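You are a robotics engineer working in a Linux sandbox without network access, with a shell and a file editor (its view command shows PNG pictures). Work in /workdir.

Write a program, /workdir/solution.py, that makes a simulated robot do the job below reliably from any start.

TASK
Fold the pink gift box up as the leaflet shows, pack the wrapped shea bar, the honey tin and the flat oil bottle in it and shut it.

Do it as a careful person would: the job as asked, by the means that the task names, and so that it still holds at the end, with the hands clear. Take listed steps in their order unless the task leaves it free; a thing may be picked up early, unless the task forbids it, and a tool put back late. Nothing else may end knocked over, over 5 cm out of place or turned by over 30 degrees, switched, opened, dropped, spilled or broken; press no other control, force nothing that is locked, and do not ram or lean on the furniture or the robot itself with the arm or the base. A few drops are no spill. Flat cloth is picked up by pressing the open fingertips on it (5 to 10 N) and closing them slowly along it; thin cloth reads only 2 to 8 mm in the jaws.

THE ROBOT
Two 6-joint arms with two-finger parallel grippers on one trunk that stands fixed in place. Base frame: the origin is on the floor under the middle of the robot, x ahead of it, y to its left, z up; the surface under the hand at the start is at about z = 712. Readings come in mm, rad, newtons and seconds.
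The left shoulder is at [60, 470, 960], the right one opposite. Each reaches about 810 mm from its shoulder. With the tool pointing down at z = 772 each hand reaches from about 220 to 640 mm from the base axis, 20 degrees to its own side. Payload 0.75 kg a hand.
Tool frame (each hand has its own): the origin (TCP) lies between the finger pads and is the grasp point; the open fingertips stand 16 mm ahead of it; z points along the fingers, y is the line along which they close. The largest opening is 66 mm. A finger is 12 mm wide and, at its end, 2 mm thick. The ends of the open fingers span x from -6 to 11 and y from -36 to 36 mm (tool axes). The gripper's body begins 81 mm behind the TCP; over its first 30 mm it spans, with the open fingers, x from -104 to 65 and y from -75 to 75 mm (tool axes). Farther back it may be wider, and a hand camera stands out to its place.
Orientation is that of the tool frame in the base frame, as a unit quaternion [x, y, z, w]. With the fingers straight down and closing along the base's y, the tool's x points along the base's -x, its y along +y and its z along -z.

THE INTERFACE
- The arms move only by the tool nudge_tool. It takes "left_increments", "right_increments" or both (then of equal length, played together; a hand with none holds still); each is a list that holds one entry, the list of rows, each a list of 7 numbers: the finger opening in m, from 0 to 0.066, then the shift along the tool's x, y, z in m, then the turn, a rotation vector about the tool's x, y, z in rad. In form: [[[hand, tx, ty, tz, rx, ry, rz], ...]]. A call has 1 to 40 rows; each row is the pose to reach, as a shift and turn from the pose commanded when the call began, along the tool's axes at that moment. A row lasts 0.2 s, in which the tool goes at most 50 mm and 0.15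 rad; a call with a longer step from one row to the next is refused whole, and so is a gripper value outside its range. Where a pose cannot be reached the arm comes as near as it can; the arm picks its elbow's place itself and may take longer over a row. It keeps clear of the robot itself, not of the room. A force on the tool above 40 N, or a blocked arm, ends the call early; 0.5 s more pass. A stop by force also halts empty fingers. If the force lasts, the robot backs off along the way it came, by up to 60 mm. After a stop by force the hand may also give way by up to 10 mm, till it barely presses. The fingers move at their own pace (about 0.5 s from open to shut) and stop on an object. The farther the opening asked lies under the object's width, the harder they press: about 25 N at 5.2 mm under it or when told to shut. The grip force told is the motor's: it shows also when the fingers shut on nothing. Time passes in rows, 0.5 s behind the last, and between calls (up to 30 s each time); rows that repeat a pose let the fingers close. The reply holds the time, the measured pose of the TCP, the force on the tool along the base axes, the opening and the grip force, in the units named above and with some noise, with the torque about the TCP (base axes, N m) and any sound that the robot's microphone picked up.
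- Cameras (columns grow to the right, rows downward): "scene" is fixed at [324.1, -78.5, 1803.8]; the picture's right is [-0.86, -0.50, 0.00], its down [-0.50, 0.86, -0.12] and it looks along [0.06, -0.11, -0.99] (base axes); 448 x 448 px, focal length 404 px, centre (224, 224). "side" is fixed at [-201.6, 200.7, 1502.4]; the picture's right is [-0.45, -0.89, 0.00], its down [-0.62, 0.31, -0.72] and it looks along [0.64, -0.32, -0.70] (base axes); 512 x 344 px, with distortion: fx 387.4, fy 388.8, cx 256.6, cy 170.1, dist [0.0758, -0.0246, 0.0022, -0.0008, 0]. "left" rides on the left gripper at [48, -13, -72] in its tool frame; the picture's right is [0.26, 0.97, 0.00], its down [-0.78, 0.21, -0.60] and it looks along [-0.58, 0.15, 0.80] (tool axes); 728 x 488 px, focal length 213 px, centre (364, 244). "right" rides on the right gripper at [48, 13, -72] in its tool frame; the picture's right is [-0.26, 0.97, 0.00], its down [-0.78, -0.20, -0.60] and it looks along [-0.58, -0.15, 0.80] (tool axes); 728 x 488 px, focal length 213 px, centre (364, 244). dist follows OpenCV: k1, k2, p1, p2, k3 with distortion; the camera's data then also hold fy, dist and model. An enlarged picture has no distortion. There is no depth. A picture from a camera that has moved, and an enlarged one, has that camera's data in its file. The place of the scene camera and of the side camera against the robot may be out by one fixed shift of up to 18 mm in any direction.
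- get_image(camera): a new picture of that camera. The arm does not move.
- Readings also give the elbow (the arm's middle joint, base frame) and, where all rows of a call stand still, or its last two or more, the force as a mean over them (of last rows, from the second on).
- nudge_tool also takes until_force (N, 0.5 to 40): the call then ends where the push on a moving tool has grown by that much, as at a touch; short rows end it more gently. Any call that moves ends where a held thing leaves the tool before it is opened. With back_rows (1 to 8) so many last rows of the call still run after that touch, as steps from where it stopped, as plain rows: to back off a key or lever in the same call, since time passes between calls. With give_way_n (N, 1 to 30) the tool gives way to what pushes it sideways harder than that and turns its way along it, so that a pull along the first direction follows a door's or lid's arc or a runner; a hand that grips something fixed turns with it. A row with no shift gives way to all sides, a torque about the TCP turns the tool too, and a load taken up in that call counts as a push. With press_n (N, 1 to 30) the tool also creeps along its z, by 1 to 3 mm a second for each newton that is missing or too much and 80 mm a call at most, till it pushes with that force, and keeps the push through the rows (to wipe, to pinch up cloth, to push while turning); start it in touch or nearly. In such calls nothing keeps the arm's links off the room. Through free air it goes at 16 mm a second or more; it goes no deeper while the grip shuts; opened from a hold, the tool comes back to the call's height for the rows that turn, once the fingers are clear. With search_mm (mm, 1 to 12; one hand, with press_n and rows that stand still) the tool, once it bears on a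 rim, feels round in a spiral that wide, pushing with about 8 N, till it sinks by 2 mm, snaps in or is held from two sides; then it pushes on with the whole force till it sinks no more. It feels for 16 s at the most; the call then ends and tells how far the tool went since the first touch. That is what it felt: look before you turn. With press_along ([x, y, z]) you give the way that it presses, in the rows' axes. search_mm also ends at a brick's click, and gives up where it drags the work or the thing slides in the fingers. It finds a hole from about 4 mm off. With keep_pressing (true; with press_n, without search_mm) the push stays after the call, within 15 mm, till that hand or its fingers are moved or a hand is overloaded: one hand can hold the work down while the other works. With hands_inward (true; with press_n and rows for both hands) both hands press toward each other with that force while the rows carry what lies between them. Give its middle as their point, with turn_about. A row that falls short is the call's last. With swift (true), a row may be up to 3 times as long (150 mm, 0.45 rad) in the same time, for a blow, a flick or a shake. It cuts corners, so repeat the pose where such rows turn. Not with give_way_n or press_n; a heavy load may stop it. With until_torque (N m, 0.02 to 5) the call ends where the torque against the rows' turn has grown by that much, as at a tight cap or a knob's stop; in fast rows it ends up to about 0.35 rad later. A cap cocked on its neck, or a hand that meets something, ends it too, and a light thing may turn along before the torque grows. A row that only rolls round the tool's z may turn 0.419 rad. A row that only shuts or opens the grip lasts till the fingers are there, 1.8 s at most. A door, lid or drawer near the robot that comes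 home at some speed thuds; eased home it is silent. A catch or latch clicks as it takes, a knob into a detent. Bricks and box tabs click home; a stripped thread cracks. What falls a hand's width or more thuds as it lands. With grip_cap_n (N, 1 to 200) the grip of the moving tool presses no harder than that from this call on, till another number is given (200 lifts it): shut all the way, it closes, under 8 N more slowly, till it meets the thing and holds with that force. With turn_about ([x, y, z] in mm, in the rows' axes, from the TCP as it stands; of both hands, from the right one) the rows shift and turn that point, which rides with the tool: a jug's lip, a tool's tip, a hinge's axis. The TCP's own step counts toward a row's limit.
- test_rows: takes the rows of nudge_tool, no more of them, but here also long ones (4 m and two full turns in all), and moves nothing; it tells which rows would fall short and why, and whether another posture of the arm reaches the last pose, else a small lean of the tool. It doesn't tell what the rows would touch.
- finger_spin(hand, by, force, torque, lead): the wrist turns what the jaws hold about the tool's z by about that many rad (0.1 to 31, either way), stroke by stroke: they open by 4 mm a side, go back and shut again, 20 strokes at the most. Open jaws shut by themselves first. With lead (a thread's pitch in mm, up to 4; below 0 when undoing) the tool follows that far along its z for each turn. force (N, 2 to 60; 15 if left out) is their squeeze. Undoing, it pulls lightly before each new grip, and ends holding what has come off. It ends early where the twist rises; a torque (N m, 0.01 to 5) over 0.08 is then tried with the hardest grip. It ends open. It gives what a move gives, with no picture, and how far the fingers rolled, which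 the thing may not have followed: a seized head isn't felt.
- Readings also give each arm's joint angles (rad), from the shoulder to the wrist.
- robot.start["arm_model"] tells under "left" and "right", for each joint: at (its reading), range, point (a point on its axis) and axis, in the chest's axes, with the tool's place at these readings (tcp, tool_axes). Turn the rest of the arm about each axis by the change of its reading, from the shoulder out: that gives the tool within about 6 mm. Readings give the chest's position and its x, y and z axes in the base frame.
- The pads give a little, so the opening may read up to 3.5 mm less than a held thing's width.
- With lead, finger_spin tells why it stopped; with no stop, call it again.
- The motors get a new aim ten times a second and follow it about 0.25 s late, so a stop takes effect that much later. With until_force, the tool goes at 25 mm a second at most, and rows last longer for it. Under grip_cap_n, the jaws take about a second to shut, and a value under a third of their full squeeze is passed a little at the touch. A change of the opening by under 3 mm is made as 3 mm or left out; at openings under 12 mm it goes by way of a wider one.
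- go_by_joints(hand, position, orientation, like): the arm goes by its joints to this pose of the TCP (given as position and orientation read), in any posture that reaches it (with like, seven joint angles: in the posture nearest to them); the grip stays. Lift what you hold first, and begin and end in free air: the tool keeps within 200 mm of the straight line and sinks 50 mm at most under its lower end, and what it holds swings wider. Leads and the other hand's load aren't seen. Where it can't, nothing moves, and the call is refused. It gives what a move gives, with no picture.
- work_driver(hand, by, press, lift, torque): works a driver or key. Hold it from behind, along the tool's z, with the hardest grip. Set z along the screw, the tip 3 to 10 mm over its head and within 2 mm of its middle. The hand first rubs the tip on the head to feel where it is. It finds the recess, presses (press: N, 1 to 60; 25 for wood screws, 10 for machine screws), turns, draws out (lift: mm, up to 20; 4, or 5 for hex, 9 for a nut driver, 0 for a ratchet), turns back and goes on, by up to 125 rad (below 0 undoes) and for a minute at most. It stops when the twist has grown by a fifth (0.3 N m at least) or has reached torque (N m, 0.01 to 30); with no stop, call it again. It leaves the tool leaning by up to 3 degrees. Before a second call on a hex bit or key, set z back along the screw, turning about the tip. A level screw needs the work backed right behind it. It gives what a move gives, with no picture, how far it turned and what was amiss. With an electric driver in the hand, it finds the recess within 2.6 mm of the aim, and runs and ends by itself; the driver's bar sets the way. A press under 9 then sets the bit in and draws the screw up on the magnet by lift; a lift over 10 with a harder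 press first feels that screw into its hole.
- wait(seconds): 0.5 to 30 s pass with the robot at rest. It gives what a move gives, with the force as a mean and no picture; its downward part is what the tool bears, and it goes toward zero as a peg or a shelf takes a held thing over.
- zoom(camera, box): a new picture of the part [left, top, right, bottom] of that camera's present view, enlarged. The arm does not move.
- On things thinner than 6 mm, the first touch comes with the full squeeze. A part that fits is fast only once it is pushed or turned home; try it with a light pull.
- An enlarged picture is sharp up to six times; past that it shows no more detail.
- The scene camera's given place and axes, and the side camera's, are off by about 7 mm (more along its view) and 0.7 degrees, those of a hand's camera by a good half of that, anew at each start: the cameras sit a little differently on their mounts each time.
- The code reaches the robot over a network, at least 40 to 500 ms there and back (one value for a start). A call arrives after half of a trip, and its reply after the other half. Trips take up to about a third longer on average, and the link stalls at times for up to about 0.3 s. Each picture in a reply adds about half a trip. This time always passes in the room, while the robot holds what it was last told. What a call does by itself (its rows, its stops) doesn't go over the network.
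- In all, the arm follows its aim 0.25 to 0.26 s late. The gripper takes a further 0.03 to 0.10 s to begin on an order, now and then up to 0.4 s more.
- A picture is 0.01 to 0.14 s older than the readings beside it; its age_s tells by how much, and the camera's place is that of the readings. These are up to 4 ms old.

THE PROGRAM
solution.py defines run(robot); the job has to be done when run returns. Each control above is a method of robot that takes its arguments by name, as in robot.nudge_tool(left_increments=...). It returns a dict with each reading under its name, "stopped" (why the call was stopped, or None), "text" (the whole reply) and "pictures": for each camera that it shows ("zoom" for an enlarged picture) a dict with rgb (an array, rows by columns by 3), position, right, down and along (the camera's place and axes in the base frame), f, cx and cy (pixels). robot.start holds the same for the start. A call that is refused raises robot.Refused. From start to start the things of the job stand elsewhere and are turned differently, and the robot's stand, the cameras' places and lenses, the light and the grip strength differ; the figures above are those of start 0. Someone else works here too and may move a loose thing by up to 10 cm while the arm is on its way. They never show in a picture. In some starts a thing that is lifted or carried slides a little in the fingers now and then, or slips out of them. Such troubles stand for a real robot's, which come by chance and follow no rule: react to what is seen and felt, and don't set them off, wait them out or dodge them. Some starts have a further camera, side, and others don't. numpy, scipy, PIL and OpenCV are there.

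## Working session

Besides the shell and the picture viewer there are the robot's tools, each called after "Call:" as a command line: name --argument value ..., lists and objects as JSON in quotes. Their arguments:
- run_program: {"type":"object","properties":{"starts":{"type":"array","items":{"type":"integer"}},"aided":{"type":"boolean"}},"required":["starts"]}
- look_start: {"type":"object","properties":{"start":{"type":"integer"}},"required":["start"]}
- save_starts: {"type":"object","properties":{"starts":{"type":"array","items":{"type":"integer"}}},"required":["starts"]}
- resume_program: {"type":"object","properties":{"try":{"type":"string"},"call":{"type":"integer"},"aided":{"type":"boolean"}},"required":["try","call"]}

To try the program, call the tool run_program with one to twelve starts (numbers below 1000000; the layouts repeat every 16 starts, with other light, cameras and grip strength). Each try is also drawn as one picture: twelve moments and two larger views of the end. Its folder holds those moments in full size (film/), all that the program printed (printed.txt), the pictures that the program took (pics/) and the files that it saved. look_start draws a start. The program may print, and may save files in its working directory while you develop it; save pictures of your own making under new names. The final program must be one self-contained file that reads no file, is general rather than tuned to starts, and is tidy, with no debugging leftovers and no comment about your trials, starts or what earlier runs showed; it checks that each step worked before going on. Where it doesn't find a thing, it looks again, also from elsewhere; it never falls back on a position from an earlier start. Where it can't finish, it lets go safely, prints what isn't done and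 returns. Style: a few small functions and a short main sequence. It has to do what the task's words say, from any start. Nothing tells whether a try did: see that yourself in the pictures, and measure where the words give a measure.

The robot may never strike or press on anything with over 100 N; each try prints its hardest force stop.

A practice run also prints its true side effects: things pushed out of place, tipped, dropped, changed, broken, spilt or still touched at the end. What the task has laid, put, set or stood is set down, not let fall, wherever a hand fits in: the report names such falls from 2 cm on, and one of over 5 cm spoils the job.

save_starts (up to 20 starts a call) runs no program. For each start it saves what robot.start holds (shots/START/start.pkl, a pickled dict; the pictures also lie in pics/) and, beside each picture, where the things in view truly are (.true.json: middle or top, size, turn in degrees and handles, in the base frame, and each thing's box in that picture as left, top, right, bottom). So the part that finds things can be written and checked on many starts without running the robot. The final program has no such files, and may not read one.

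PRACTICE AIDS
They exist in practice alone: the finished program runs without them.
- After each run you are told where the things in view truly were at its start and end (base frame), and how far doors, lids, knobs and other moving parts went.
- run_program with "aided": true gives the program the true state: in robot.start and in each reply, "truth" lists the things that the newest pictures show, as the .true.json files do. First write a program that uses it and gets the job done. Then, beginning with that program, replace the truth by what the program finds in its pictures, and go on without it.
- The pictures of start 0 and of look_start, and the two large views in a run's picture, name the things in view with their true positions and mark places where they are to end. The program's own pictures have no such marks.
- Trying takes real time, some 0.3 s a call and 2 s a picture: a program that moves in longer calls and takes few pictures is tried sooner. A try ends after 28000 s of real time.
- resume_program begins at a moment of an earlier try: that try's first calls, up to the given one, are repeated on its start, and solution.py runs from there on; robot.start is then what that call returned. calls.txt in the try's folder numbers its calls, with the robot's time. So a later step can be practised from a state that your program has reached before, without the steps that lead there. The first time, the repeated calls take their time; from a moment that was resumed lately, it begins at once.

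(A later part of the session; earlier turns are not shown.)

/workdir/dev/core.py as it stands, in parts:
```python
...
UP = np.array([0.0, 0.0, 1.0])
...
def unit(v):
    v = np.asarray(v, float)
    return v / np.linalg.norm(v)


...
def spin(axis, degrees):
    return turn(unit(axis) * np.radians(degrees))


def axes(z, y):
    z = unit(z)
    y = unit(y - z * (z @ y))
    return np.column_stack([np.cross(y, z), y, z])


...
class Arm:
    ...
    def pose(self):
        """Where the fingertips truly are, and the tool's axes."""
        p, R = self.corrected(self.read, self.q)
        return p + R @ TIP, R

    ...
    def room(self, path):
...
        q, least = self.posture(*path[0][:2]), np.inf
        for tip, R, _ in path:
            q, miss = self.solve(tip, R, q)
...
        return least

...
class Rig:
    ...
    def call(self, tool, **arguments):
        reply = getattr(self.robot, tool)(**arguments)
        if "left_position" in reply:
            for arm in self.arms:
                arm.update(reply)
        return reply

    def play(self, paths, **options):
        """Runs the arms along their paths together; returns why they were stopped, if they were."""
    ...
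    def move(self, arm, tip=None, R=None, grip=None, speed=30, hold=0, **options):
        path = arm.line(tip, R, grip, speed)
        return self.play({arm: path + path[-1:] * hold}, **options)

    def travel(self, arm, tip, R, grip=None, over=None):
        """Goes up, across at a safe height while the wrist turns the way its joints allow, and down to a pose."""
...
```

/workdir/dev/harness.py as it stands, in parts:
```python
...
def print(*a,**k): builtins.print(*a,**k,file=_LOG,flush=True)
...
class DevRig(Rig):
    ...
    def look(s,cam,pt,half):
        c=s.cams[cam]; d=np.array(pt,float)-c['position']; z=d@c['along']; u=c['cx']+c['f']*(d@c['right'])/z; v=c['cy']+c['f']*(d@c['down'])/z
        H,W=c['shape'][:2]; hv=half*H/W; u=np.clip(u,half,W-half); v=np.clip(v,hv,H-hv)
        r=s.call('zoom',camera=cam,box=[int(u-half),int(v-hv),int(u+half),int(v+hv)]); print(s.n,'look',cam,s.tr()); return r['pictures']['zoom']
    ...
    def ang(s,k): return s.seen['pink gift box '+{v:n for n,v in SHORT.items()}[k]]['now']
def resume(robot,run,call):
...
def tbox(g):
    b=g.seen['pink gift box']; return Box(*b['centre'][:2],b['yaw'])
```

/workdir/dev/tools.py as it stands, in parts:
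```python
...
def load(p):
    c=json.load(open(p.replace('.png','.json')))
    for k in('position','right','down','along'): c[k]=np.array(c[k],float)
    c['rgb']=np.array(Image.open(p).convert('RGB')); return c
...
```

```bash
cd /workdir; ls; ls dev; cat dev/core.py
```

```text
__pycache__
dev
pics
runs
shots
solution.py
start0
b.sh
cal1.py
cal2.py
cal3.py
core.py
fr.py
harness.py
kin.py
l.sh
lay.py
lib0.py
mont.py
more1.py
off.py
pnp.py
tools.py
import re

import cv2
import numpy as np
from scipy.ndimage import map_coordinates
from scipy.spatial.transform import Rotation

UP = np.array([0.0, 0.0, 1.0])
TIP = np.array([3.0, 0.0, 16.0])  # middle of the shut fingertips, tool frame
JOINTS = [0, 1, 3, 4, 5, 6]
DEAD_BAND = np.radians([0.22, 0.72, 0.47, 0.2, 0.2, 0.35])  # lag of each joint through friction
STIFFNESS = 1000 * np.array([70, 265, 210, 78, 55, 10])  # of each joint, N mm per rad


def unit(v):
    v = np.asarray(v, float)
    return v / np.linalg.norm(v)


def turn(rotvec):
    return cv2.Rodrigues(np.asarray(rotvec, float))[0]


def turn_of(R):
    return Rotation.from_matrix(R).as_rotvec()


def spin(axis, degrees):
    return turn(unit(axis) * np.radians(degrees))


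def axes(z, y):
    z = unit(z)
    y = unit(y - z * (z @ y))
    return np.column_stack([np.cross(y, z), y, z])


def lean(azimuth, tilt, roll=0.0):
    """Tool pointing down with its wrist leaning towards an azimuth; at roll 0 the jaws close across the lean."""
    u = spin(UP, azimuth)[:, 0]
    t = np.radians(tilt)
    return axes(-u * np.sin(t) - UP * np.cos(t), np.cross(u, UP)) @ spin(UP, roll)


def swung(pose, point, axis, degrees, grip=None):
    """A pose turned about a line."""
    R = spin(axis, degrees)
    return point + R @ (pose[0] - point), R @ pose[1], pose[2] if grip is None else grip


def rows_between(a, b, shift, angle):
    """How many steps of at most that shift and angle lead from one pose to another."""
    return int(max(np.linalg.norm(b[0] - a[0]) / shift, np.linalg.norm(turn_of(b[1] @ a[1].T)) / angle)) + 1


def between(a, b, steps):
    """Evenly spaced poses after a, up to b."""
    swing = turn_of(b[1] @ a[1].T)
    return [(a[0] + (b[0] - a[0]) * t, turn(swing * t) @ a[1], b[2]) for t in np.arange(1, steps + 1) / steps]


class Arm:
    """One arm: its kinematics, the error of its readings and the pose it was last told."""

    def __init__(self, name, start):
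        model = start["arm_model"][name]
        chest = np.array(start["chest position"], float)
        self.name = name
        self.side = 1 if name == "left" else -1
        self.rest = np.array(model["at"])[JOINTS]
        self.range = np.array(model["range"])[JOINTS]
        self.points = np.array(model["point"])[JOINTS] + chest
        self.axes = np.array([unit(model["axis"][j]) for j in JOINTS])
        self.tcp = np.array(model["tcp"]) + chest
        self.tool = Rotation.from_matrix(np.array(model["tool_axes"]).T).as_matrix()
        self.error = np.zeros(18)  # joint zeros, base shift and turn, camera shift and turn
        self.update(start)
        self.told = self.read
        self.lag = np.zeros(6)
        self.push = np.zeros(3)  # force that the fingertips are to exert
        self.strain = np.zeros(6)
        self.aim = (*self.pose(), 66.0)
        self.aim_q = self.q

    def update(self, reply):
        self.read = (np.array(reply[self.name + "_position"], float),
                     Rotation.from_quat(reply[self.name + "_orientation"]).as_matrix())
        self.q = np.array(reply[self.name + "_joint angles"])[JOINTS]
        self.width = reply[self.name + "_gripper_width"]
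        self.squeeze = reply[self.name + "_gripper_force"]
        self.force = np.array(reply[self.name + "_force"], float)

    def chain(self, q):
        """TCP, tool axes, and a point and the direction of each joint's axis."""
        R, shift, points, directions = np.eye(3), np.zeros(3), [], []
        for point, axis, angle in zip(self.points, self.axes, q - self.rest):
            points.append(R @ point + shift)
            directions.append(R @ axis)
            step = turn(axis * angle)
            shift = shift + R @ (point - step @ point)
            R = R @ step
        return R @ self.tcp + shift, R @ self.tool, np.array(points), np.array(directions)

    def effect(self, q, point):
        """How joint angles and a shift and turn of the arm's base move a point that rides on the tool."""
        _, _, points, directions = self.chain(q)
        eye = np.eye(3)
        return np.block([[np.cross(directions, point - points).T, eye, np.cross(eye, point - points[1]).T],
                         [directions.T, 0 * eye, eye]])

    def true_chain(self, q):
        p, R, points, directions = self.chain(q + self.error[:6])
        tilt = turn(self.error[9:12])
        return tilt @ (p - points[1]) + points[1] + self.error[6:9], tilt @ R, points, directions

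    def corrected(self, read, q):
        """The true TCP and tool axes behind a reading."""
        p, R = self.chain(q)[:2]
        true_p, true_R = self.true_chain(q)[:2]
        return read[0] + true_p - p, true_R @ R.T @ read[1]

    def pose(self):
        """Where the fingertips truly are, and the tool's axes."""
        p, R = self.corrected(self.read, self.q)
        return p + R @ TIP, R

    def solve(self, tip, R, q):
        """Joint angles near q that put the fingertips there, and by how much they miss."""
        goal = tip - R @ TIP
        for _ in range(40):
            p, now, points, directions = self.true_chain(q)
            miss = np.r_[goal - p, 200 * turn_of(R @ now.T)]
            if np.linalg.norm(miss) < 0.05:
                break
            J = np.vstack([np.cross(directions, p - points).T, 200 * directions.T])
            step = np.linalg.solve(J.T @ J + 25 * np.eye(6), J.T @ miss)
            q = q + step * min(1, 0.4 / np.abs(step).max())
        return q, np.linalg.norm(miss)

    def posture(self, tip, R):
        """Joint angles for a pose, elbow up and with the wrist unwound."""
        away = tip - 216 * R[:, 2] - self.points[1]
        ahead = self.tcp - self.points[1]
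        waist = self.rest[0] + np.arctan2(away[1], away[0]) - np.arctan2(ahead[1], ahead[0])
        q = np.array([waist, 0.6, 1.2, 0.0, 1.2, 0.0])
        q[5] = turn_of(self.chain(q)[1].T @ R)[2] * np.sign(self.axes[5] @ self.tool[:, 2])
        q = self.solve(tip, R, q)[0]
        return (q + np.pi) % (2 * np.pi) - np.pi

    def room(self, path):
        """How far, in rad, a path keeps from the ends of the joints' ranges; below zero if it is out of reach."""
        q, least = self.posture(*path[0][:2]), np.inf
        for tip, R, _ in path:
            q, miss = self.solve(tip, R, q)
            least = min(least, (q - self.range[:, 0]).min(), (self.range[:, 1] - q).min(), q[4] - 0.2, q[2] - 0.25, 1 - miss)
        return least

    def rest_here(self):
        """Takes the pose that is read as the one that was told."""
        self.told, self.aim_q, self.lag, self.strain = self.read, self.q, np.zeros(6), np.zeros(6)
        self.aim = (*self.pose(), self.aim[2])

    def line(self, tip=None, R=None, grip=None, speed=30, start=None):
        """Evenly spaced poses from the present aim (or from start) to a new one."""
        start = start or self.aim
        end = [old if new is None else new for old, new in zip(start, (tip, R, grip))]
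        return between(start, end, rows_between(start, end, speed, min(0.11, speed / 100)))

    def commands(self, path):
        """The poses to tell the motors so that the fingertips follow a path in spite of errors and friction."""
        out = []
        for tip, R, grip in path:
            q, miss = self.solve(tip, R, self.aim_q)
            if miss > 3 or (q < self.range[:, 0]).any() or (q > self.range[:, 1]).any():
                raise RuntimeError(f"{self.name} hand cannot reach {tip} by {miss:.0f}: {q}")
            strain = self.effect(q, tip)[:3, :6].T @ self.push / STIFFNESS
            self.lag = np.clip(self.lag + (q + strain - self.aim_q - self.strain) / np.radians(0.15), -1, 1)
            self.aim_q, self.strain = q, strain
            out.append((*self.chain(q + strain + self.lag * DEAD_BAND)[:2], grip))
        return out


class Rig:
    """Both arms and the cameras."""

    def __init__(self, robot):
        self.robot = robot
        self.left, self.right = Arm("left", robot.start), Arm("right", robot.start)
        self.arms = (self.left, self.right)

    def call(self, tool, **arguments):
        reply = getattr(self.robot, tool)(**arguments)
        if "left_position" in reply:
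            for arm in self.arms:
                arm.update(reply)
        return reply

    def play(self, paths, **options):
        """Runs the arms along their paths together; returns why they were stopped, if they were."""
        count = max(len(path) for path in paths.values())
        plans = {arm: arm.commands(path + path[-1:] * (count - len(path))) for arm, path in paths.items()}
        rows = {arm: [arm.told] for arm in paths}
        for step in range(count):
            parts = max(rows_between(rows[arm][-1], plans[arm][step], 48, 0.145) for arm in paths)
            for arm in paths:
                rows[arm] += between(rows[arm][-1], plans[arm][step], parts)
        for first in range(1, max(map(len, rows.values())), 40):
            for arm in paths:
                p0, R0 = arm.told[:2]
                options[arm.name + "_increments"] = [[
                    [float(np.clip(grip, 0, 66)) / 1000, *((p - p0) @ R0 / 1000).tolist(), *turn_of(R0.T @ R).tolist()]
                    for p, R, grip in rows[arm][first:first + 40]]]
            reply = self.call("nudge_tool", **options)
            for arm in paths:
                arm.told, arm.aim = rows[arm][:first + 40][-1], paths[arm][-1]
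                if reply["stopped"]:
                    arm.rest_here()
            self.after(paths, reply)
            if reply["stopped"]:
                return reply["stopped"]

    def after(self, paths, reply):
        pass

    def move(self, arm, tip=None, R=None, grip=None, speed=30, hold=0, **options):
        path = arm.line(tip, R, grip, speed)
        return self.play({arm: path + path[-1:] * hold}, **options)

    def travel(self, arm, tip, R, grip=None, over=None):
        """Goes up, across at a safe height while the wrist turns the way its joints allow, and down to a pose."""
        over = max(arm.aim[0][2], tip[2]) if over is None else over
        start, end = np.r_[arm.aim[0][:2], max(over, arm.aim[0][2])], np.r_[tip[:2], max(over, tip[2])]
        grip = arm.aim[2] if grip is None else grip
        path = arm.line(start)
        q0, q1 = arm.solve(start, arm.aim[1], arm.aim_q)[0], arm.posture(end, R)
        steps = int(max(np.linalg.norm(end - start) / 35, np.abs(q1 - q0).max() / 0.12)) + 1
        for t in np.arange(1, steps + 1) / steps:
            p, M = arm.true_chain(q0 + (q1 - q0) * t)[:2]
            p = p + M @ TIP
            path.append((np.r_[p[:2], max(p[2], min(start[2], end[2]))], M, grip))
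        return self.play({arm: path + arm.line(tip, R, start=path[-1], speed=20)})
```

```bash
cd /workdir; cat dev/more1.py; echo -----; cat dev/harness.py; echo -----; cat dev/b.sh dev/l.sh dev/off.py dev/mont.py
```

```text
TABLE = 712.0
FLIP = spin(UP, 180)


class Box:
    """Where the box lies: its frame has x to its right, y to its back and its origin under the base's middle."""

    def __init__(self, x, y, yaw):
        self.origin, self.yaw, self.R = np.array([x, y, TABLE]), yaw, spin(UP, yaw)

    def at(self, x, y, z=0.0):
        return self.origin + self.R @ [x, y, z]

    def way(self, x, y, z=0.0):
        return self.R @ unit([x, y, z])


def rolled(path, roll):
    return [(tip, R @ roll, grip) for tip, R, grip in path]


def best_roll(arm, path):
    """Of the two rolls that give the same grip, the one that leaves the joints more room."""
    return max((np.eye(3), FLIP), key=lambda roll: arm.room(rolled(path, roll)))


def pinch_pose(anchor, out, R, tilt, width, grip):
    """One fingertip on the anchor, the other that far outward, the hand tilted inward."""
    swing = spin(np.cross(out, UP), tilt)
    return anchor + swing @ out * width / 2 + 2 * np.sin(np.radians(tilt)) * UP, swing @ R, grip


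def touch(rig, arm, pose):
    """Lowers the hand onto what lies at that pose; returns how much higher it was met."""
    tip, R, grip = pose
    rig.move(arm, tip + 7 * UP, R, grip, speed=15)
    arm.push = -3 * UP
    rig.move(arm, tip, speed=4, hold=1)
    return arm.pose()[0][2] - tip[2]


def stroke(rig, arm, crease, out, inset, angle, finish, squeeze=9, press=12):
    """Pins the base with one fingertip and lifts the flap's edge with the other by tilting the hand."""
    anchor = crease - inset * out + 3 * UP
    R = axes(-UP, out)
    R = R @ best_roll(arm, [pinch_pose(anchor, out, R, tilt, 50, 50) for tilt in range(0, 47, 9)])
    first = -2.0 if angle < 5 else 0.0
    rig.travel(arm, *pinch_pose(anchor + (20 + angle / 2) * UP, out, R, first, 66, 66))
    anchor = anchor + touch(rig, arm, pinch_pose(anchor, out, R, first, 66, 66)) * UP
    arm.push = -8 * UP
    width = inset + 47.5 * np.cos(np.radians(angle))
    rig.play({arm: [pinch_pose(anchor, out, R, first, width, width - 6)] * 4}, grip_cap_n=squeeze)
    arm.push = -press * UP
    rise = np.sin(np.radians(angle))
    path = []
    for tilt in np.arange(2, 47, 5.5):
        lead = np.arcsin(min(0.75, rise + inset * np.sin(np.radians(tilt)) / 48))
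        width = 47.5 * np.cos(lead) + inset * np.cos(np.radians(tilt))
        path.append(pinch_pose(anchor, out, R, tilt, width, width - 6))
    rig.play({arm: path})
    if finish:
        rig.play({arm: [pinch_pose(anchor, out, R, 46, w, w) for w in np.arange(width - 6, 12, -4)]})
        rig.play({arm: [pinch_pose(anchor, out, R, 46, 12, 6)] * 3}, grip_cap_n=14)
        rig.call("wait", seconds=3)
    width = arm.width
    arm.push = -3 * UP
    rig.play({arm: [pinch_pose(anchor, out, R, 46, w, w) for w in np.linspace(width + 3, 66, 2 + int((66 - width) / 8))]})
    arm.push = 0 * UP
    rig.move(arm, arm.aim[0] - 30 * arm.aim[1][:, 2] + 10 * UP)


def drag(rig, arm, start, end):
    R = axes(-UP, np.cross(UP, unit(end - start)))
    R = R @ best_roll(arm, [(start, R, 66), (end, R, 66)])
    rig.travel(arm, start + 30 * UP, R, 66)
    rise = touch(rig, arm, (start, R, 66))
    arm.push = -6 * UP
    rig.move(arm, end + rise * UP, speed=12, hold=1)
    arm.push = 0 * UP
    rig.move(arm, arm.pose()[0] + 40 * UP)
-----

# ---------------------------------------------------------------- development harness
import builtins,pickle,glob,copy
np.set_printoptions(precision=1, suppress=True, linewidth=220)
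_LOG=open('log.txt','w')
def print(*a,**k): builtins.print(*a,**k,file=_LOG,flush=True)
SHORT={'left side':'LS','right side':'RS','left front ear':'LFE','right front ear':'RFE','left back ear':'LBE','right back ear':'RBE','front wall':'FW','wall top':'WT','inner wall':'IW','back wall':'BW','lid':'LID','lid flap':'FLAP','left lid wing':'LW','right lid wing':'RW'}
class DevRig(Rig):
    def __init__(s,robot):
        s.n=0; s.states={}; s.truth=robot.start.get('truth'); s.cams={k:{a:b for a,b in c.items() if a!='rgb'}|{'shape':c['rgb'].shape} for k,c in robot.start['pictures'].items()}; s.clock=0; s.seen={}
        Rig.__init__(s,robot); s.note()
    def call(s,tool,**k):
        r=Rig.call(s,tool,**k); s.n+=1
        if 'truth' in r: s.truth=r['truth']; s.note()
        s.clock=r.get('clock',s.clock)
        m=[l for l in r['text'].split('\n') if not re.match('clock|left_|right_|chest |(left|right) joints allow|[0-9.]+ times|taken|stopped in|$',l)]
        if m: print('   TEXT',m)
        if tool!='nudge_tool': s.save()
        return r
    def note(s):
        s.now={x['name']:x for x in s.truth or []}; s.seen.update(s.now)
    def save(s):
        d={k:v for k,v in s.__dict__.items() if k not in('robot','states')}
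        d['arms']=None; d['left']=s.left.__dict__; d['right']=s.right.__dict__
        if 'box' in d and hasattr(d['box'],'__dict__'): d['box']=d['box'].__dict__
        with open('states.pkl','ab') as f: pickle.dump(d,f)
    def tr(s):
        d=s.now; b=d.get('pink gift box')
        return '%s %s'%('(%d %d %d y%d t%d)'%(*b['centre'],b['yaw'],b['tilt']) if b else '',' '.join('%s=%d'%(v,d['pink gift box '+k]['now']) for k,v in SHORT.items() if 'pink gift box '+k in d and abs(d['pink gift box '+k]['now'])>.5))
    def after(s,paths,r):
        for a in paths:
            p,R=a.pose(); b=s.seen.get('pink gift box')
            loc=(p-[*b['centre'][:2],712])@spin(UP,b['yaw']) if b else p
            e=(p-a.aim[0])@spin(UP,b['yaw']) if b else p-a.aim[0]
            print(s.n,a.name[0].upper(),'%.0fs'%s.clock,loc,'e',e,'F',np.round(a.force).astype(int),'w',a.width,'%.0fN'%a.squeeze,s.tr(),(r['stopped'] or '')[:90])
        s.save()
    def look(s,cam,pt,half):
        c=s.cams[cam]; d=np.array(pt,float)-c['position']; z=d@c['along']; u=c['cx']+c['f']*(d@c['right'])/z; v=c['cy']+c['f']*(d@c['down'])/z
        H,W=c['shape'][:2]; hv=half*H/W; u=np.clip(u,half,W-half); v=np.clip(v,hv,H-hv)
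        r=s.call('zoom',camera=cam,box=[int(u-half),int(v-hv),int(u+half),int(v+hv)]); print(s.n,'look',cam,s.tr()); return r['pictures']['zoom']
    def B(s,x,y,z=0):
        b=s.seen['pink gift box']; return np.array([*b['centre'][:2],712.])+spin(UP,b['yaw'])@[x,y,z]
    def frame(s):
        b=s.seen['pink gift box']; o=np.array([*b['centre'][:2],712.]); M=spin(UP,b['yaw'])
        return (lambda x,y,z=0:o+M@[x,y,z]),M[:,0],M[:,1]
    def ang(s,k): return s.seen['pink gift box '+{v:n for n,v in SHORT.items()}[k]]['now']
def resume(robot,run,call):
    f=open('/workdir/runs/%s/states.pkl'%run,'rb')
    while True:
        d=pickle.load(f)
        if d['n']==call: break
    g=DevRig.__new__(DevRig); g.__dict__.update(d); g.robot=robot
    for h in('left','right'):
        a=Arm.__new__(Arm); a.__dict__.update(d[h]); setattr(g,h,a)
    if isinstance(d.get('box'),dict): g.box=Box.__new__(Box); g.box.__dict__.update(d['box'])
    g.arms=(g.left,g.right); g.save(); return g
def known15(g):
    for a,x in((g.left,[0.63,0.01,-0.34,-3.23,1.98,-1.86,4.74,-2.04,-5.14,-0.09,0.2,0.09,3.97,-4.29,2.1,0.04,0.51,-0.06]),(g.right,[0.13,-0.37,-0.15,0.32,-0.71,-0.64,0.31,0.99,2.5,0.1,-0.03,-0.03,-0.54,-3.56,2.64,0.14,0.73,0.01])):
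        a.error=np.r_[np.radians(x[:6]),x[12:15],np.radians(x[15:18]),x[6:9],np.radians(x[9:12])]; a.aim=(*a.pose(),66.)
def tbox(g):
    b=g.seen['pink gift box']; return Box(*b['centre'][:2],b['yaw'])
-----
#!/bin/sh
# build solution.py from the library, the harness and an experiment on stdin
cd /workdir; cat dev/core.py $(ls dev/more*.py 2>/dev/null) dev/harness.py - > solution.py; python3 -m py_compile solution.py
#!/bin/sh
# log of the newest try
d=$(ls -td /workdir/runs/*/ | head -1); echo $d; tail -n ${1:-60} $d/log.txt | cut -c1-${2:-190}
# offline access to the library and to saved states
import sys,os,pickle,glob,builtins
os.chdir('/tmp')
src=''.join(open(f).read() for f in ['/workdir/dev/core.py']+sorted(glob.glob('/workdir/dev/more*.py'))+['/workdir/dev/harness.py'])
exec(src.replace("def print(*a,**k): builtins.print(*a,**k,file=_LOG,flush=True)",""))
os.chdir('/workdir')
def states(run):
    f=open('/workdir/runs/%s/states.pkl'%run,'rb');out=[]
    while True:
        try: d=pickle.load(f)
        except EOFError: return out
        for h in('left','right'):
            a=Arm.__new__(Arm); a.__dict__.update(d[h]); d[h]=a
        out.append(d)
def start(s): return pickle.load(open(f'/workdir/shots/{s}/start.pkl','rb'))
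import sys,glob
from PIL import Image, ImageDraw
# usage: mont.py cols width files...
cols=int(sys.argv[1]); w=int(sys.argv[2]); fs=sys.argv[3:]
ims=[Image.open(f).convert('RGB') for f in fs]
ims=[i.resize((w,int(i.height*w/i.width)),Image.LANCZOS) for i in ims]
rows=[ims[i:i+cols] for i in range(0,len(ims),cols)]
W=Image.new('RGB',(w*cols,sum(max(i.height for i in r) for r in rows))); y=0;k=0
for r in rows:
    for j,i in enumerate(r):
        ImageDraw.Draw(i).text((3,3),fs[k].split('/')[-1][:-4],fill=(255,255,0)); k+=1
        W.paste(i,(j*w,y))
    y+=max(i.height for i in r)
W.save('/tmp/m.png')
```

```bash
cd /workdir; ls start0 start0/pics; cat shots/0/pics/*scene*.true.json 2>/dev/null | head -c 6000; ls shots/0 shots/0/pics
```

```text
start0:
pics

start0/pics:
000_left.json
000_left.png
000_right.json
000_right.png
000_scene.json
000_scene.png
000_side.json
000_side.png
{"time_s": 0.0, "things": [{"name": "pink gift box", "centre": [268.0, -178.0, 713.0], "size": [173.0, 143.0, 3.0], "yaw": -177.0, "tilt": 0, "foot_top_z": [712.0, 715.0], "box": [221, 212, 303, 290]}, {"name": "wrapped shea bar", "centre": [585.0, -80.0, 722.0], "size": [62.0, 40.0, 20.0], "yaw": 46.0, "tilt": 0, "foot_top_z": [712.0, 732.0], "box": [128, 212, 155, 233]}, {"name": "pink gift box inside", "top": [268.0, -179.0, 715.0], "size": [146.0, 106.0], "yaw": -177.0}, {"name": "honey tin", "centre": [344.0, 89.0, 722.0], "size": [51.0, 51.0, 20.0], "yaw": 95.0, "tilt": 0, "foot_top_z": [712.0, 732.0], "box": [176, 315, 196, 335]}, {"name": "flat oil bottle", "centre": [454.0, 18.0, 721.0], "size": [36.0, 70.0, 18.0], "yaw": 121.0, "tilt": 0, "foot_top_z": [712.0, 730.0], "box": [151, 272, 178, 286]}, {"name": "pink gift box left front ear", "centre": [374.0, -75.0, 713.0], "handles": [[363.0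, -53.0, 713.0]], "moves": "turns", "axis": [1.0, 0.05, 0.0], "pivot": [376.0, -104.0, 713.0], "now": -0.0, "shut_open": [90.0, 0.0], "box": [199, 251, 220, 278]}, {"name": "pink gift box left back ear", "centre": [383.0, -268.0, 713.0], "handles": [[374.0, -288.0, 713.0]], "moves": "turns", "axis": [-1.0, -0.05, 0.0], "pivot": [382.0, -241.0, 713.0], "now": 0.0, "shut_open": [90.0, 0.0], "box": [230, 190, 253, 213]}, {"name": "blue dish", "centre": [346.0, 220.0, 719.0], "size": [215.0, 75.0, 14.0], "yaw": 0.0, "tilt": 0, "foot_top_z": [712.0, 726.0], "box": [153, 354, 200, 402]}, {"name": "pink gift box left side", "centre": [379.0, -172.0, 713.0], "moves": "turns", "axis": [0.05, -1.0, 0.0], "pivot": [354.0, -174.0, 713.0], "now": 0.0, "shut_open": [90.0, 0.0], "box": [206, 205, 245, 258]}, {"name": "pink gift box inner wall", "centre": [261.0, -28.0, 713.0], "handles": [[260.0, -12.0, 713.0]], "moves": "turns", "axis": [1.0, 0.05, 0.0], "pivot": [262.0, -51.0, 713.0], "now": 0.0, "shut_open": [90.0, 0.0], "box": [205, 278, 269, 323]}, {"name": "pink gift box left lid wing", "centre": [377.0, -362.0, 713.0], "handles": [[391.0, -372.0, 713.0]], "moves": "turns", "axis": [0.05, -1.0, 0.0], "pivot": [359.0, -360.0, 713.0], "now": 0.0, "shut_open": [90.0, 0.0], "box": [250, 157, 275, 196]}, {"name": "pink gift box wall top", "centre": [262.0, -55.0, 713.0], "moves": "turns", "axis": [1.0, 0.05, 0.0], "pivot": [262.0, -58.0, 713.0], "now": -0.0, "shut_open": [90.0, 0.0], "box": [213, 276, 270, 308]}, {"name": "pink gift box front wall", "centre": [264.0, -82.0, 713.0], "moves": "turns", "axis": [1.0, 0.05, 0.0], "pivot": [265.0, -106.0, 713.0], "now": -0.0, "shut_open": [90.0, 0.0], "box": [212, 260, 279, 306]}, {"name": "pink gift box back wall", "centre": [273.0, -273.0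, 713.0], "moves": "turns", "axis": [-1.0, -0.05, 0.0], "pivot": [271.0, -249.0, 713.0], "now": -0.0, "shut_open": [90.0, 0.0], "box": [246, 197, 311, 242]}, {"name": "pink gift box lid", "centre": [277.0, -364.0, 713.0], "moves": "turns", "axis": [-1.0, -0.05, 0.0], "pivot": [274.0, -297.0, 713.0], "now": -0.0, "shut_open": [90.0, 0.0], "box": [255, 156, 331, 225]}, {"name": "white bowl", "centre": [406.0, 350.0, 744.0], "size": [122.0, 122.0, 64.0], "yaw": 0.0, "tilt": 0, "foot_top_z": [712.0, 776.0], "box": [81, 382, 129, 437]}]}shots/0:
pics
start.pkl

shots/0/pics:
000_left.json
000_left.png
000_left.true.json
000_right.json
000_right.png
000_right.true.json
000_scene.json
000_scene.png
000_scene.true.json
000_side.json
000_side.png
000_side.true.json
```

View /workdir/start0/pics/000_side.png

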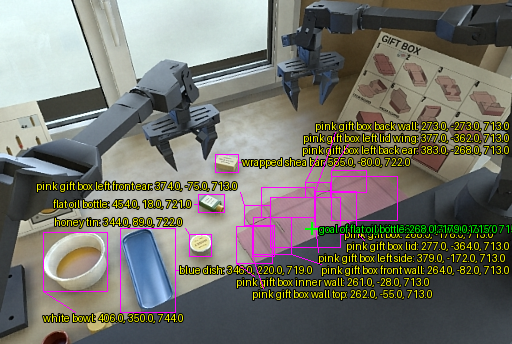

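```bash
cd /workdir; cat dev/lay.py | head -40; python3 - <<'E'
import json,glob
for s in range(16):
    d={}
    for f in glob.glob(f'shots/{s}/pics/*.true.json'):
        for t in json.load(open(f))['things']: d[t['name']]=t
    print(s,[(n.split()[-1],*[int(v) for v in t['centre'][:2]],int(t['yaw'])) for n,t in d.items() if 'gift box ' not in n and 'centre' in t])
E
cat runs/021_start15/calls.txt | head -12
```

```text
import json,glob,numpy as np,cv2,sys
sys.path.insert(0,'dev')
from pnp import OUT
def things(s):
    d={}
    for f in glob.glob(f'/workdir/shots/{s}/pics/*.true.json'):
        for t in json.load(open(f))['things']: d[t['name']]=t
    return d
def rot(a): a=np.radians(a); return np.array([[np.cos(a),-np.sin(a)],[np.sin(a),np.cos(a)]])
if __name__=='__main__':
    tiles=[]
    for s in range(16):
        im=np.full((230,350,3),255,np.uint8); k=.3
        P=lambda p:np.round(np.c_[(480-np.array(p)[:,1])*k,(760-np.array(p)[:,0])*k]).astype(np.int32)
        cv2.polylines(im,[P([(180,480),(180,-700)])],0,(0,0,0)); cv2.polylines(im,[P([(0,0),(760,0)])],0,(200,200,200))
        for y in(470,-470): cv2.circle(im,tuple(P([(60,y)])[0].tolist()),int(598*k),(200,200,200))
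        for n,t in things(s).items():
            if n=='pink gift box': cv2.fillPoly(im,[P(OUT@rot(t['yaw']).T+t['centre'][:2])],(220,180,255))
            elif 'size' in t and 'centre' in t:
                c=np.array([(1,1),(1,-1),(-1,-1),(-1,1)])*np.array(t['size'][:2])/2
                col={'wrapped shea bar':(0,160,220),'honey tin':(0,220,220),'flat oil bottle':(0,140,0)}.get(n)
                q=P(c@rot(t.get('yaw',0)).T+t['centre'][:2])
                cv2.fillPoly(im,[q],col) if col else cv2.polylines(im,[q],1,(200,80,0))
        cv2.polylines(im,[P(OUT@rot(float(sys.argv[3])).T+[float(sys.argv[1]),float(sys.argv[2])])],1,(0,0,200))
        cv2.putText(im,str(s),(5,20),0,.6,(0,0,0),2); im[-1]=0; im[:,-1]=0; tiles.append(im)
    cv2.imwrite('/tmp/m.png',np.vstack([np.hstack(tiles[i:i+4]) for i in range(0,16,4)]))
0 [('box', 268, -178, -177), ('bar', 585, -80, 46), ('tin', 344, 89, 95), ('bottle', 454, 18, 121), ('dish', 346, 220, 0), ('bowl', 406, 350, 0)]
1 [('box', 341, -232, -114), ('bar', 492, -30, 173), ('tin', 327, 35, -100), ('bottle', 465, 92, 133), ('dish', 346, 220, 0), ('leaflet', 486, -603, -177)]
2 [('box', 463, -35, -170), ('bar', 518, 186, 138), ('tin', 280, 159, 118), ('bottle', 364, 183, -158), ('dish', 396, 370, 0)]
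3 [('box', 354, -92, 180), ('bar', 573, 36, 21), ('tin', 335, 146, -177), ('bottle', 488, 104, 157), ('dish', 346, 270, 0), ('bowl', 406, 400, 0), ('candle', 246, 385, 0)]
4 [('box', 397, -73, -144), ('bar', 581, 112, -85), ('tin', 249, 153, -113), ('bottle', 379, 171, 109)]
5 [('box', 469, -172, -174), ('bar', 427, 109, 54), ('tin', 339, 54, -173), ('bottle', 513, 140, 146), ('dish', 346, 270, 0), ('bowl', 406, 400, 0)]
6 [('box', 352, -36, 141), ('bar', 418, 197, -70), ('tin', 323, 207, 21), ('bottle', 604, 98, 26), ('dish', 396, 320, 0)]
7 [('box', 376, -154, 150), ('bar', 459, 73, -83), ('tin', 310, 98, -124), ('bottle', 548, 136, 79), ('dish', 346, 220, 0), ('bowl', 406, 350, 0)]
8 [('box', 322, -179, -87), ('bar', 472, 17, 130), ('tin', 606, 204, 92), ('bottle', 327, 31, 132), ('dish', 346, 270, 0)]
9 [('box', 328, -71, 154), ('bar', 330, 143, -8), ('tin', 547, -70, -81), ('bottle', 590, 99, -30), ('dish', 346, 220, 0), ('bowl', 406, 350, 0)]
10 [('box', 428, -141, -144), ('bar', 380, 120, -75), ('tin', 233, 59, 44), ('bottle', 577, 61, 98), ('dish', 346, 220, 0), ('bowl', 406, 350, 0), ('candle', 246, 335, 0), ('cup', 246, 415, 0)]
11 [('box', 337, -211, -33), ('bar', 250, 22, 174), ('tin', 364, 112, 56), ('bottle', 506, 66, 43), ('dish', 346, 220, 0)]
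12 [('box', 285, -49, 142), ('bar', 629, 103, 57), ('tin', 326, 203, -168), ('bottle', 518, 197, -112), ('dish', 346, 320, 0)]
13 [('box', 337, -132, -147), ('bar', 593, 91, -87), ('tin', 468, 29, 45), ('bottle', 499, 124, 51), ('dish', 396, 270, 0), ('candle', 296, 385, 0), ('bowl', 456, 400, 0)]
14 [('box', 375, -56, 153), ('bar', 595, 45, 18), ('tin', 291, 159, -103), ('bottle', 553, 188, 66)]
15 [('box', 432, -93, 178), ('bar', 586, 116, -154), ('tin', 274, 125, -2), ('bottle', 470, 131, 162), ('dish', 396, 270, 0)]
1 2.1 s nudge_tool
2 2.6 s zoom
3 7.8 s nudge_tool
4 9.3 s nudge_tool
5 10.8 s nudge_tool
6 13.6 s nudge_tool
7 15.0 s nudge_tool
8 18.0 s nudge_tool
9 19.3 s nudge_tool
10 20.9 s nudge_tool
11 22.7 s nudge_tool
12 26.0 s nudge_tool
```

```bash
cd /workdir; cat > dev/more1.py <<'E'


TABLE = 712.0
FLIP = spin(UP, 180)


class Box:
    """Where the box lies: its frame has x to its right, y to its back and its origin under the base's middle."""

    def __init__(self, x, y, yaw):
        self.origin, self.yaw, self.R = np.array([x, y, TABLE]), yaw, spin(UP, yaw)

    def at(self, x, y, z=0.0):
        return self.origin + self.R @ [x, y, z]

    def way(self, x, y, z=0.0):
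        return self.R @ unit([x, y, z])


def rolled(path, roll):
    return [(tip, R @ roll, grip) for tip, R, grip in path]


def best_roll(arm, path):
    """Of the two rolls that give the same grip, the one that leaves the joints more room."""
    return max((np.eye(3), FLIP), key=lambda roll: arm.room(rolled(path, roll)))


def pinch_pose(anchor, out, R, tilt, width, grip):
    """One fingertip on the anchor, the other that far outward, the hand tilted inward."""
    swing = spin(np.cross(out, UP), tilt)
    return anchor + swing @ out * width / 2 + 2 * np.sin(np.radians(max(tilt, 0))) * UP, swing @ R, grip


def touch(rig, arm, pose):
    """Lowers the hand onto what lies at that pose; returns how much higher it was met."""
    tip, R, grip = pose
    rig.move(arm, tip + 7 * UP, R, grip, speed=15)
    arm.push = -3 * UP
    rig.move(arm, tip, speed=4, hold=1)
    return arm.pose()[0][2] - tip[2]


def stroke(rig, arm, crease, out, length, angle, squeeze=10, press=18, top=30, overfold=None):
    """Pins the card behind a crease with one fingertip and lifts the flap's edge with the other by tilting the hand."""
    reach, rise = length * np.cos(np.radians(angle)), length * np.sin(np.radians(angle))
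    inset = min(64 - reach, 34)
    anchor = crease - inset * out + 3 * UP
    R = axes(-UP, out)
    R = R @ best_roll(arm, [pinch_pose(anchor, out, R, tilt, 50, 50) for tilt in (-5, 5, 15, top)])
    landing = anchor + 4 * out + 2.2 * UP
    rig.travel(arm, *pinch_pose(landing + (15 + rise) * UP, out, R, -4.5, 66, 66))
    anchor = anchor + touch(rig, arm, pinch_pose(landing, out, R, -4.5, 66, 66)) * UP
    arm.push = -1 * UP
    rig.move(arm, *pinch_pose(anchor + 2.2 * UP - 3 * out, out, R, -4.5, 66, 66), speed=4)
    arm.push = -8 * UP
    anchor = anchor - out
    width = inset + reach
    rig.play({arm: [pinch_pose(anchor - 2 * out, out, R, -2.8, 66, 66)] * 2 + [pinch_pose(anchor, out, R, -2.8, width - 2, width - 8)] * 4}, grip_cap_n=squeeze)
    arm.push = -press * UP
    path = []
    for tilt in np.linspace(2, top, 6):
        lead = np.arcsin(min(0.7, (rise + inset * np.sin(np.radians(tilt))) / length))
        width = length * np.cos(lead) + inset * np.cos(np.radians(tilt)) - 1
        path.append(pinch_pose(anchor, out, R, tilt, width, width - 7))
    rig.play({arm: path})
    if overfold:
        last = inset * np.sin(np.radians(overfold)) / np.sin(np.radians(overfold - top)) + 4
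        rig.play({arm: [pinch_pose(anchor, out, R, top, w, w - 2) for w in np.linspace(width - 4, last, 8)]})
        rig.call("wait", seconds=3)
    width = arm.width
    arm.push = -3 * UP
    rig.play({arm: [pinch_pose(anchor, out, R, top, w, w) for w in np.linspace(width + 3, 66, 2 + int((66 - width) / 8))]})
    arm.push = 0 * UP
    rig.move(arm, arm.aim[0] - 30 * arm.aim[1][:, 2] + 10 * UP)
E
dev/b.sh <<'E'
def run(robot):
    g=resume(robot,'021_start15',7)
    for k,s in(('RS',1),('LS',-1)):
        for i in range(4):
            b=tbox(g); a=g.ang(k); print('== stroke',k,a)
            stroke(g,g.right,b.at(86.5*s,0),b.way(s,0),48.3,a,overfold=(None if a<22 else 110 if a<45 else 140))
            g.move(g.right,g.right.aim[0]+[0,0,40])
            g.look('scene',b.at(0,0),60)
            if g.ang(k)>70: break
E
```

```text
(no output)
```

Call:
resume_program --try "021_start15" --call 7 --aided true

```text
start 15: the program ran to its end; ended at 179 s after 84 calls; force stops 0; side effects: none; picture: runs/024_start15/film.png
truly, at the start (base frame, mm): pink gift box middle [432.0, -93.0, 713.0], turned 178.0 degrees; wrapped shea bar middle [586.0, 116.0, 722.0], turned -154.0 degrees; pink gift box inside top [432.0, -94.0, 715.0], turned 178.0 degrees; honey tin middle [274.0, 125.0, 722.0], turned -2.0 degrees; flat oil bottle middle [470.0, 131.0, 721.0], turned 162.0 degrees; pink gift box right side middle [321.0, -88.0, 713.0], turned to 0.0 degrees (shut 90.0, open 0.0); pink gift box right front ear middle [325.0, 9.0, 713.0], turned to -0.0 degrees (shut 90.0, open 0.0); pink gift box right back ear middle [317.0, -183.0, 713.0], turned to 0.0 degrees (shut 90.0, open 0.0); pink gift box front wall middle [436.0, 3.0,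 713.0], turned to -0.0 degrees (shut 90.0, open 0.0); pink gift box back wall middle [428.0, -188.0, 713.0], turned to -0.0 degrees (shut 90.0, open 0.0); pink gift box wall top middle [437.0, 30.0, 713.0], turned to -0.0 degrees (shut 90.0, open 0.0); pink gift box inner wall middle [438.0, 57.0, 713.0], turned to 0.0 degrees (shut 90.0, open 0.0); pink gift box right lid wing middle [324.0, -278.0, 713.0], turned to 0.0 degrees (shut 90.0, open 0.0); pink gift box left side middle [542.0, -97.0, 713.0], turned to 0.0 degrees (shut 90.0, open 0.0); blue dish middle [396.0, 270.0, 719.0], turned 0.0 degrees; pink gift box lid middle [424.0, -279.0, 713.0], turned to -0.0 degrees (shut 90.0, open 0.0)
truly, at the end (base frame, mm): pink gift box middle [387.0, -142.0, 713.0], turned 177.0 degrees; wrapped shea bar middle [586.0, 116.0, 722.0], turned -154.0 degrees; pink gift box inside top [387.0, -144.0, 715.0], turned 177.0 degrees; honey tin middle [274.0, 125.0, 722.0], turned -2.0 degrees; flat oil bottle middle [470.0, 131.0, 721.0], turned 162.0 degrees; pink gift box left side middle [497.0, -149.0, 720.0], turned to 14.4 degrees (shut 90.0, open 0.0); pink gift box left front ear middle [503.0, -51.0, 720.0], turned to 0.2 degrees (shut 90.0, open 0.0); pink gift box left back ear middle [491.0, -244.0, 720.0], turned to 0.4 degrees (shut 90.0, open 0.0); pink gift box front wall middle [393.0, -46.0, 714.0], turned to 0.1 degrees (shut 90.0, open 0.0); pink gift box back wall middle [382.0, -238.0, 713.0], turned to -0.0 degrees (shut 90.0, open 0.0); pink gift box wall top middle [395.0, -19.0, 714.0], turned to -0.0 degrees (shut 90.0, open 0.0); pink gift box right side middle [294.0, -137.0, 737.0], turned to 72.9 degrees (shut 90.0, open 0.0); pink gift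 box inner wall middle [396.0, 8.0, 714.0], turned to 0.0 degrees (shut 90.0, open 0.0); pink gift box right front ear middle [300.0, -39.0, 736.0], turned to 0.0 degrees (shut 90.0, open 0.0); pink gift box right back ear middle [289.0, -232.0, 736.0], turned to 0.4 degrees (shut 90.0, open 0.0); pink gift box left lid wing middle [476.0, -337.0, 714.0], turned to 0.1 degrees (shut 90.0, open 0.0)
truly, parts that move: pink gift box right side turns from 90 (shut) to 0 (open) degrees: 0 at the start, 0 to 127.6 on the way, 72.9 at the end; pink gift box right front ear turns from 90 (shut) to 0 (open) degrees: -0 at the start, -0 to -0 on the way, 0 at the end; pink gift box right back ear turns from 90 (shut) to 0 (open) degrees: 0 at the start, 0 to 0.4 on the way, 0.4 at the end; pink gift box front wall turns from 90 (shut) to 0 (open) degrees: -0 at the start, -0 to 0.3 on the way, 0.1 at the end; pink gift box back wall turns from 90 (shut) to 0 (open) degrees: -0 at the start, -0 to 0.2 on the way, -0 at the end; pink gift box wall top turns from 90 (shut) to 0 (open) degrees: -0 at the start, -0 to -0 on the way, -0 at the end; pink gift box inner wall turns from 90 (shut) to 0 (open) degrees: 0 at the start, 0 to 0 on the way, 0 at the end; pink gift box right lid wing turns from 90 (shut) to 0 (open) degrees: 0 at the start, 0 to 0.2 on the way, 0.2 at the end
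```

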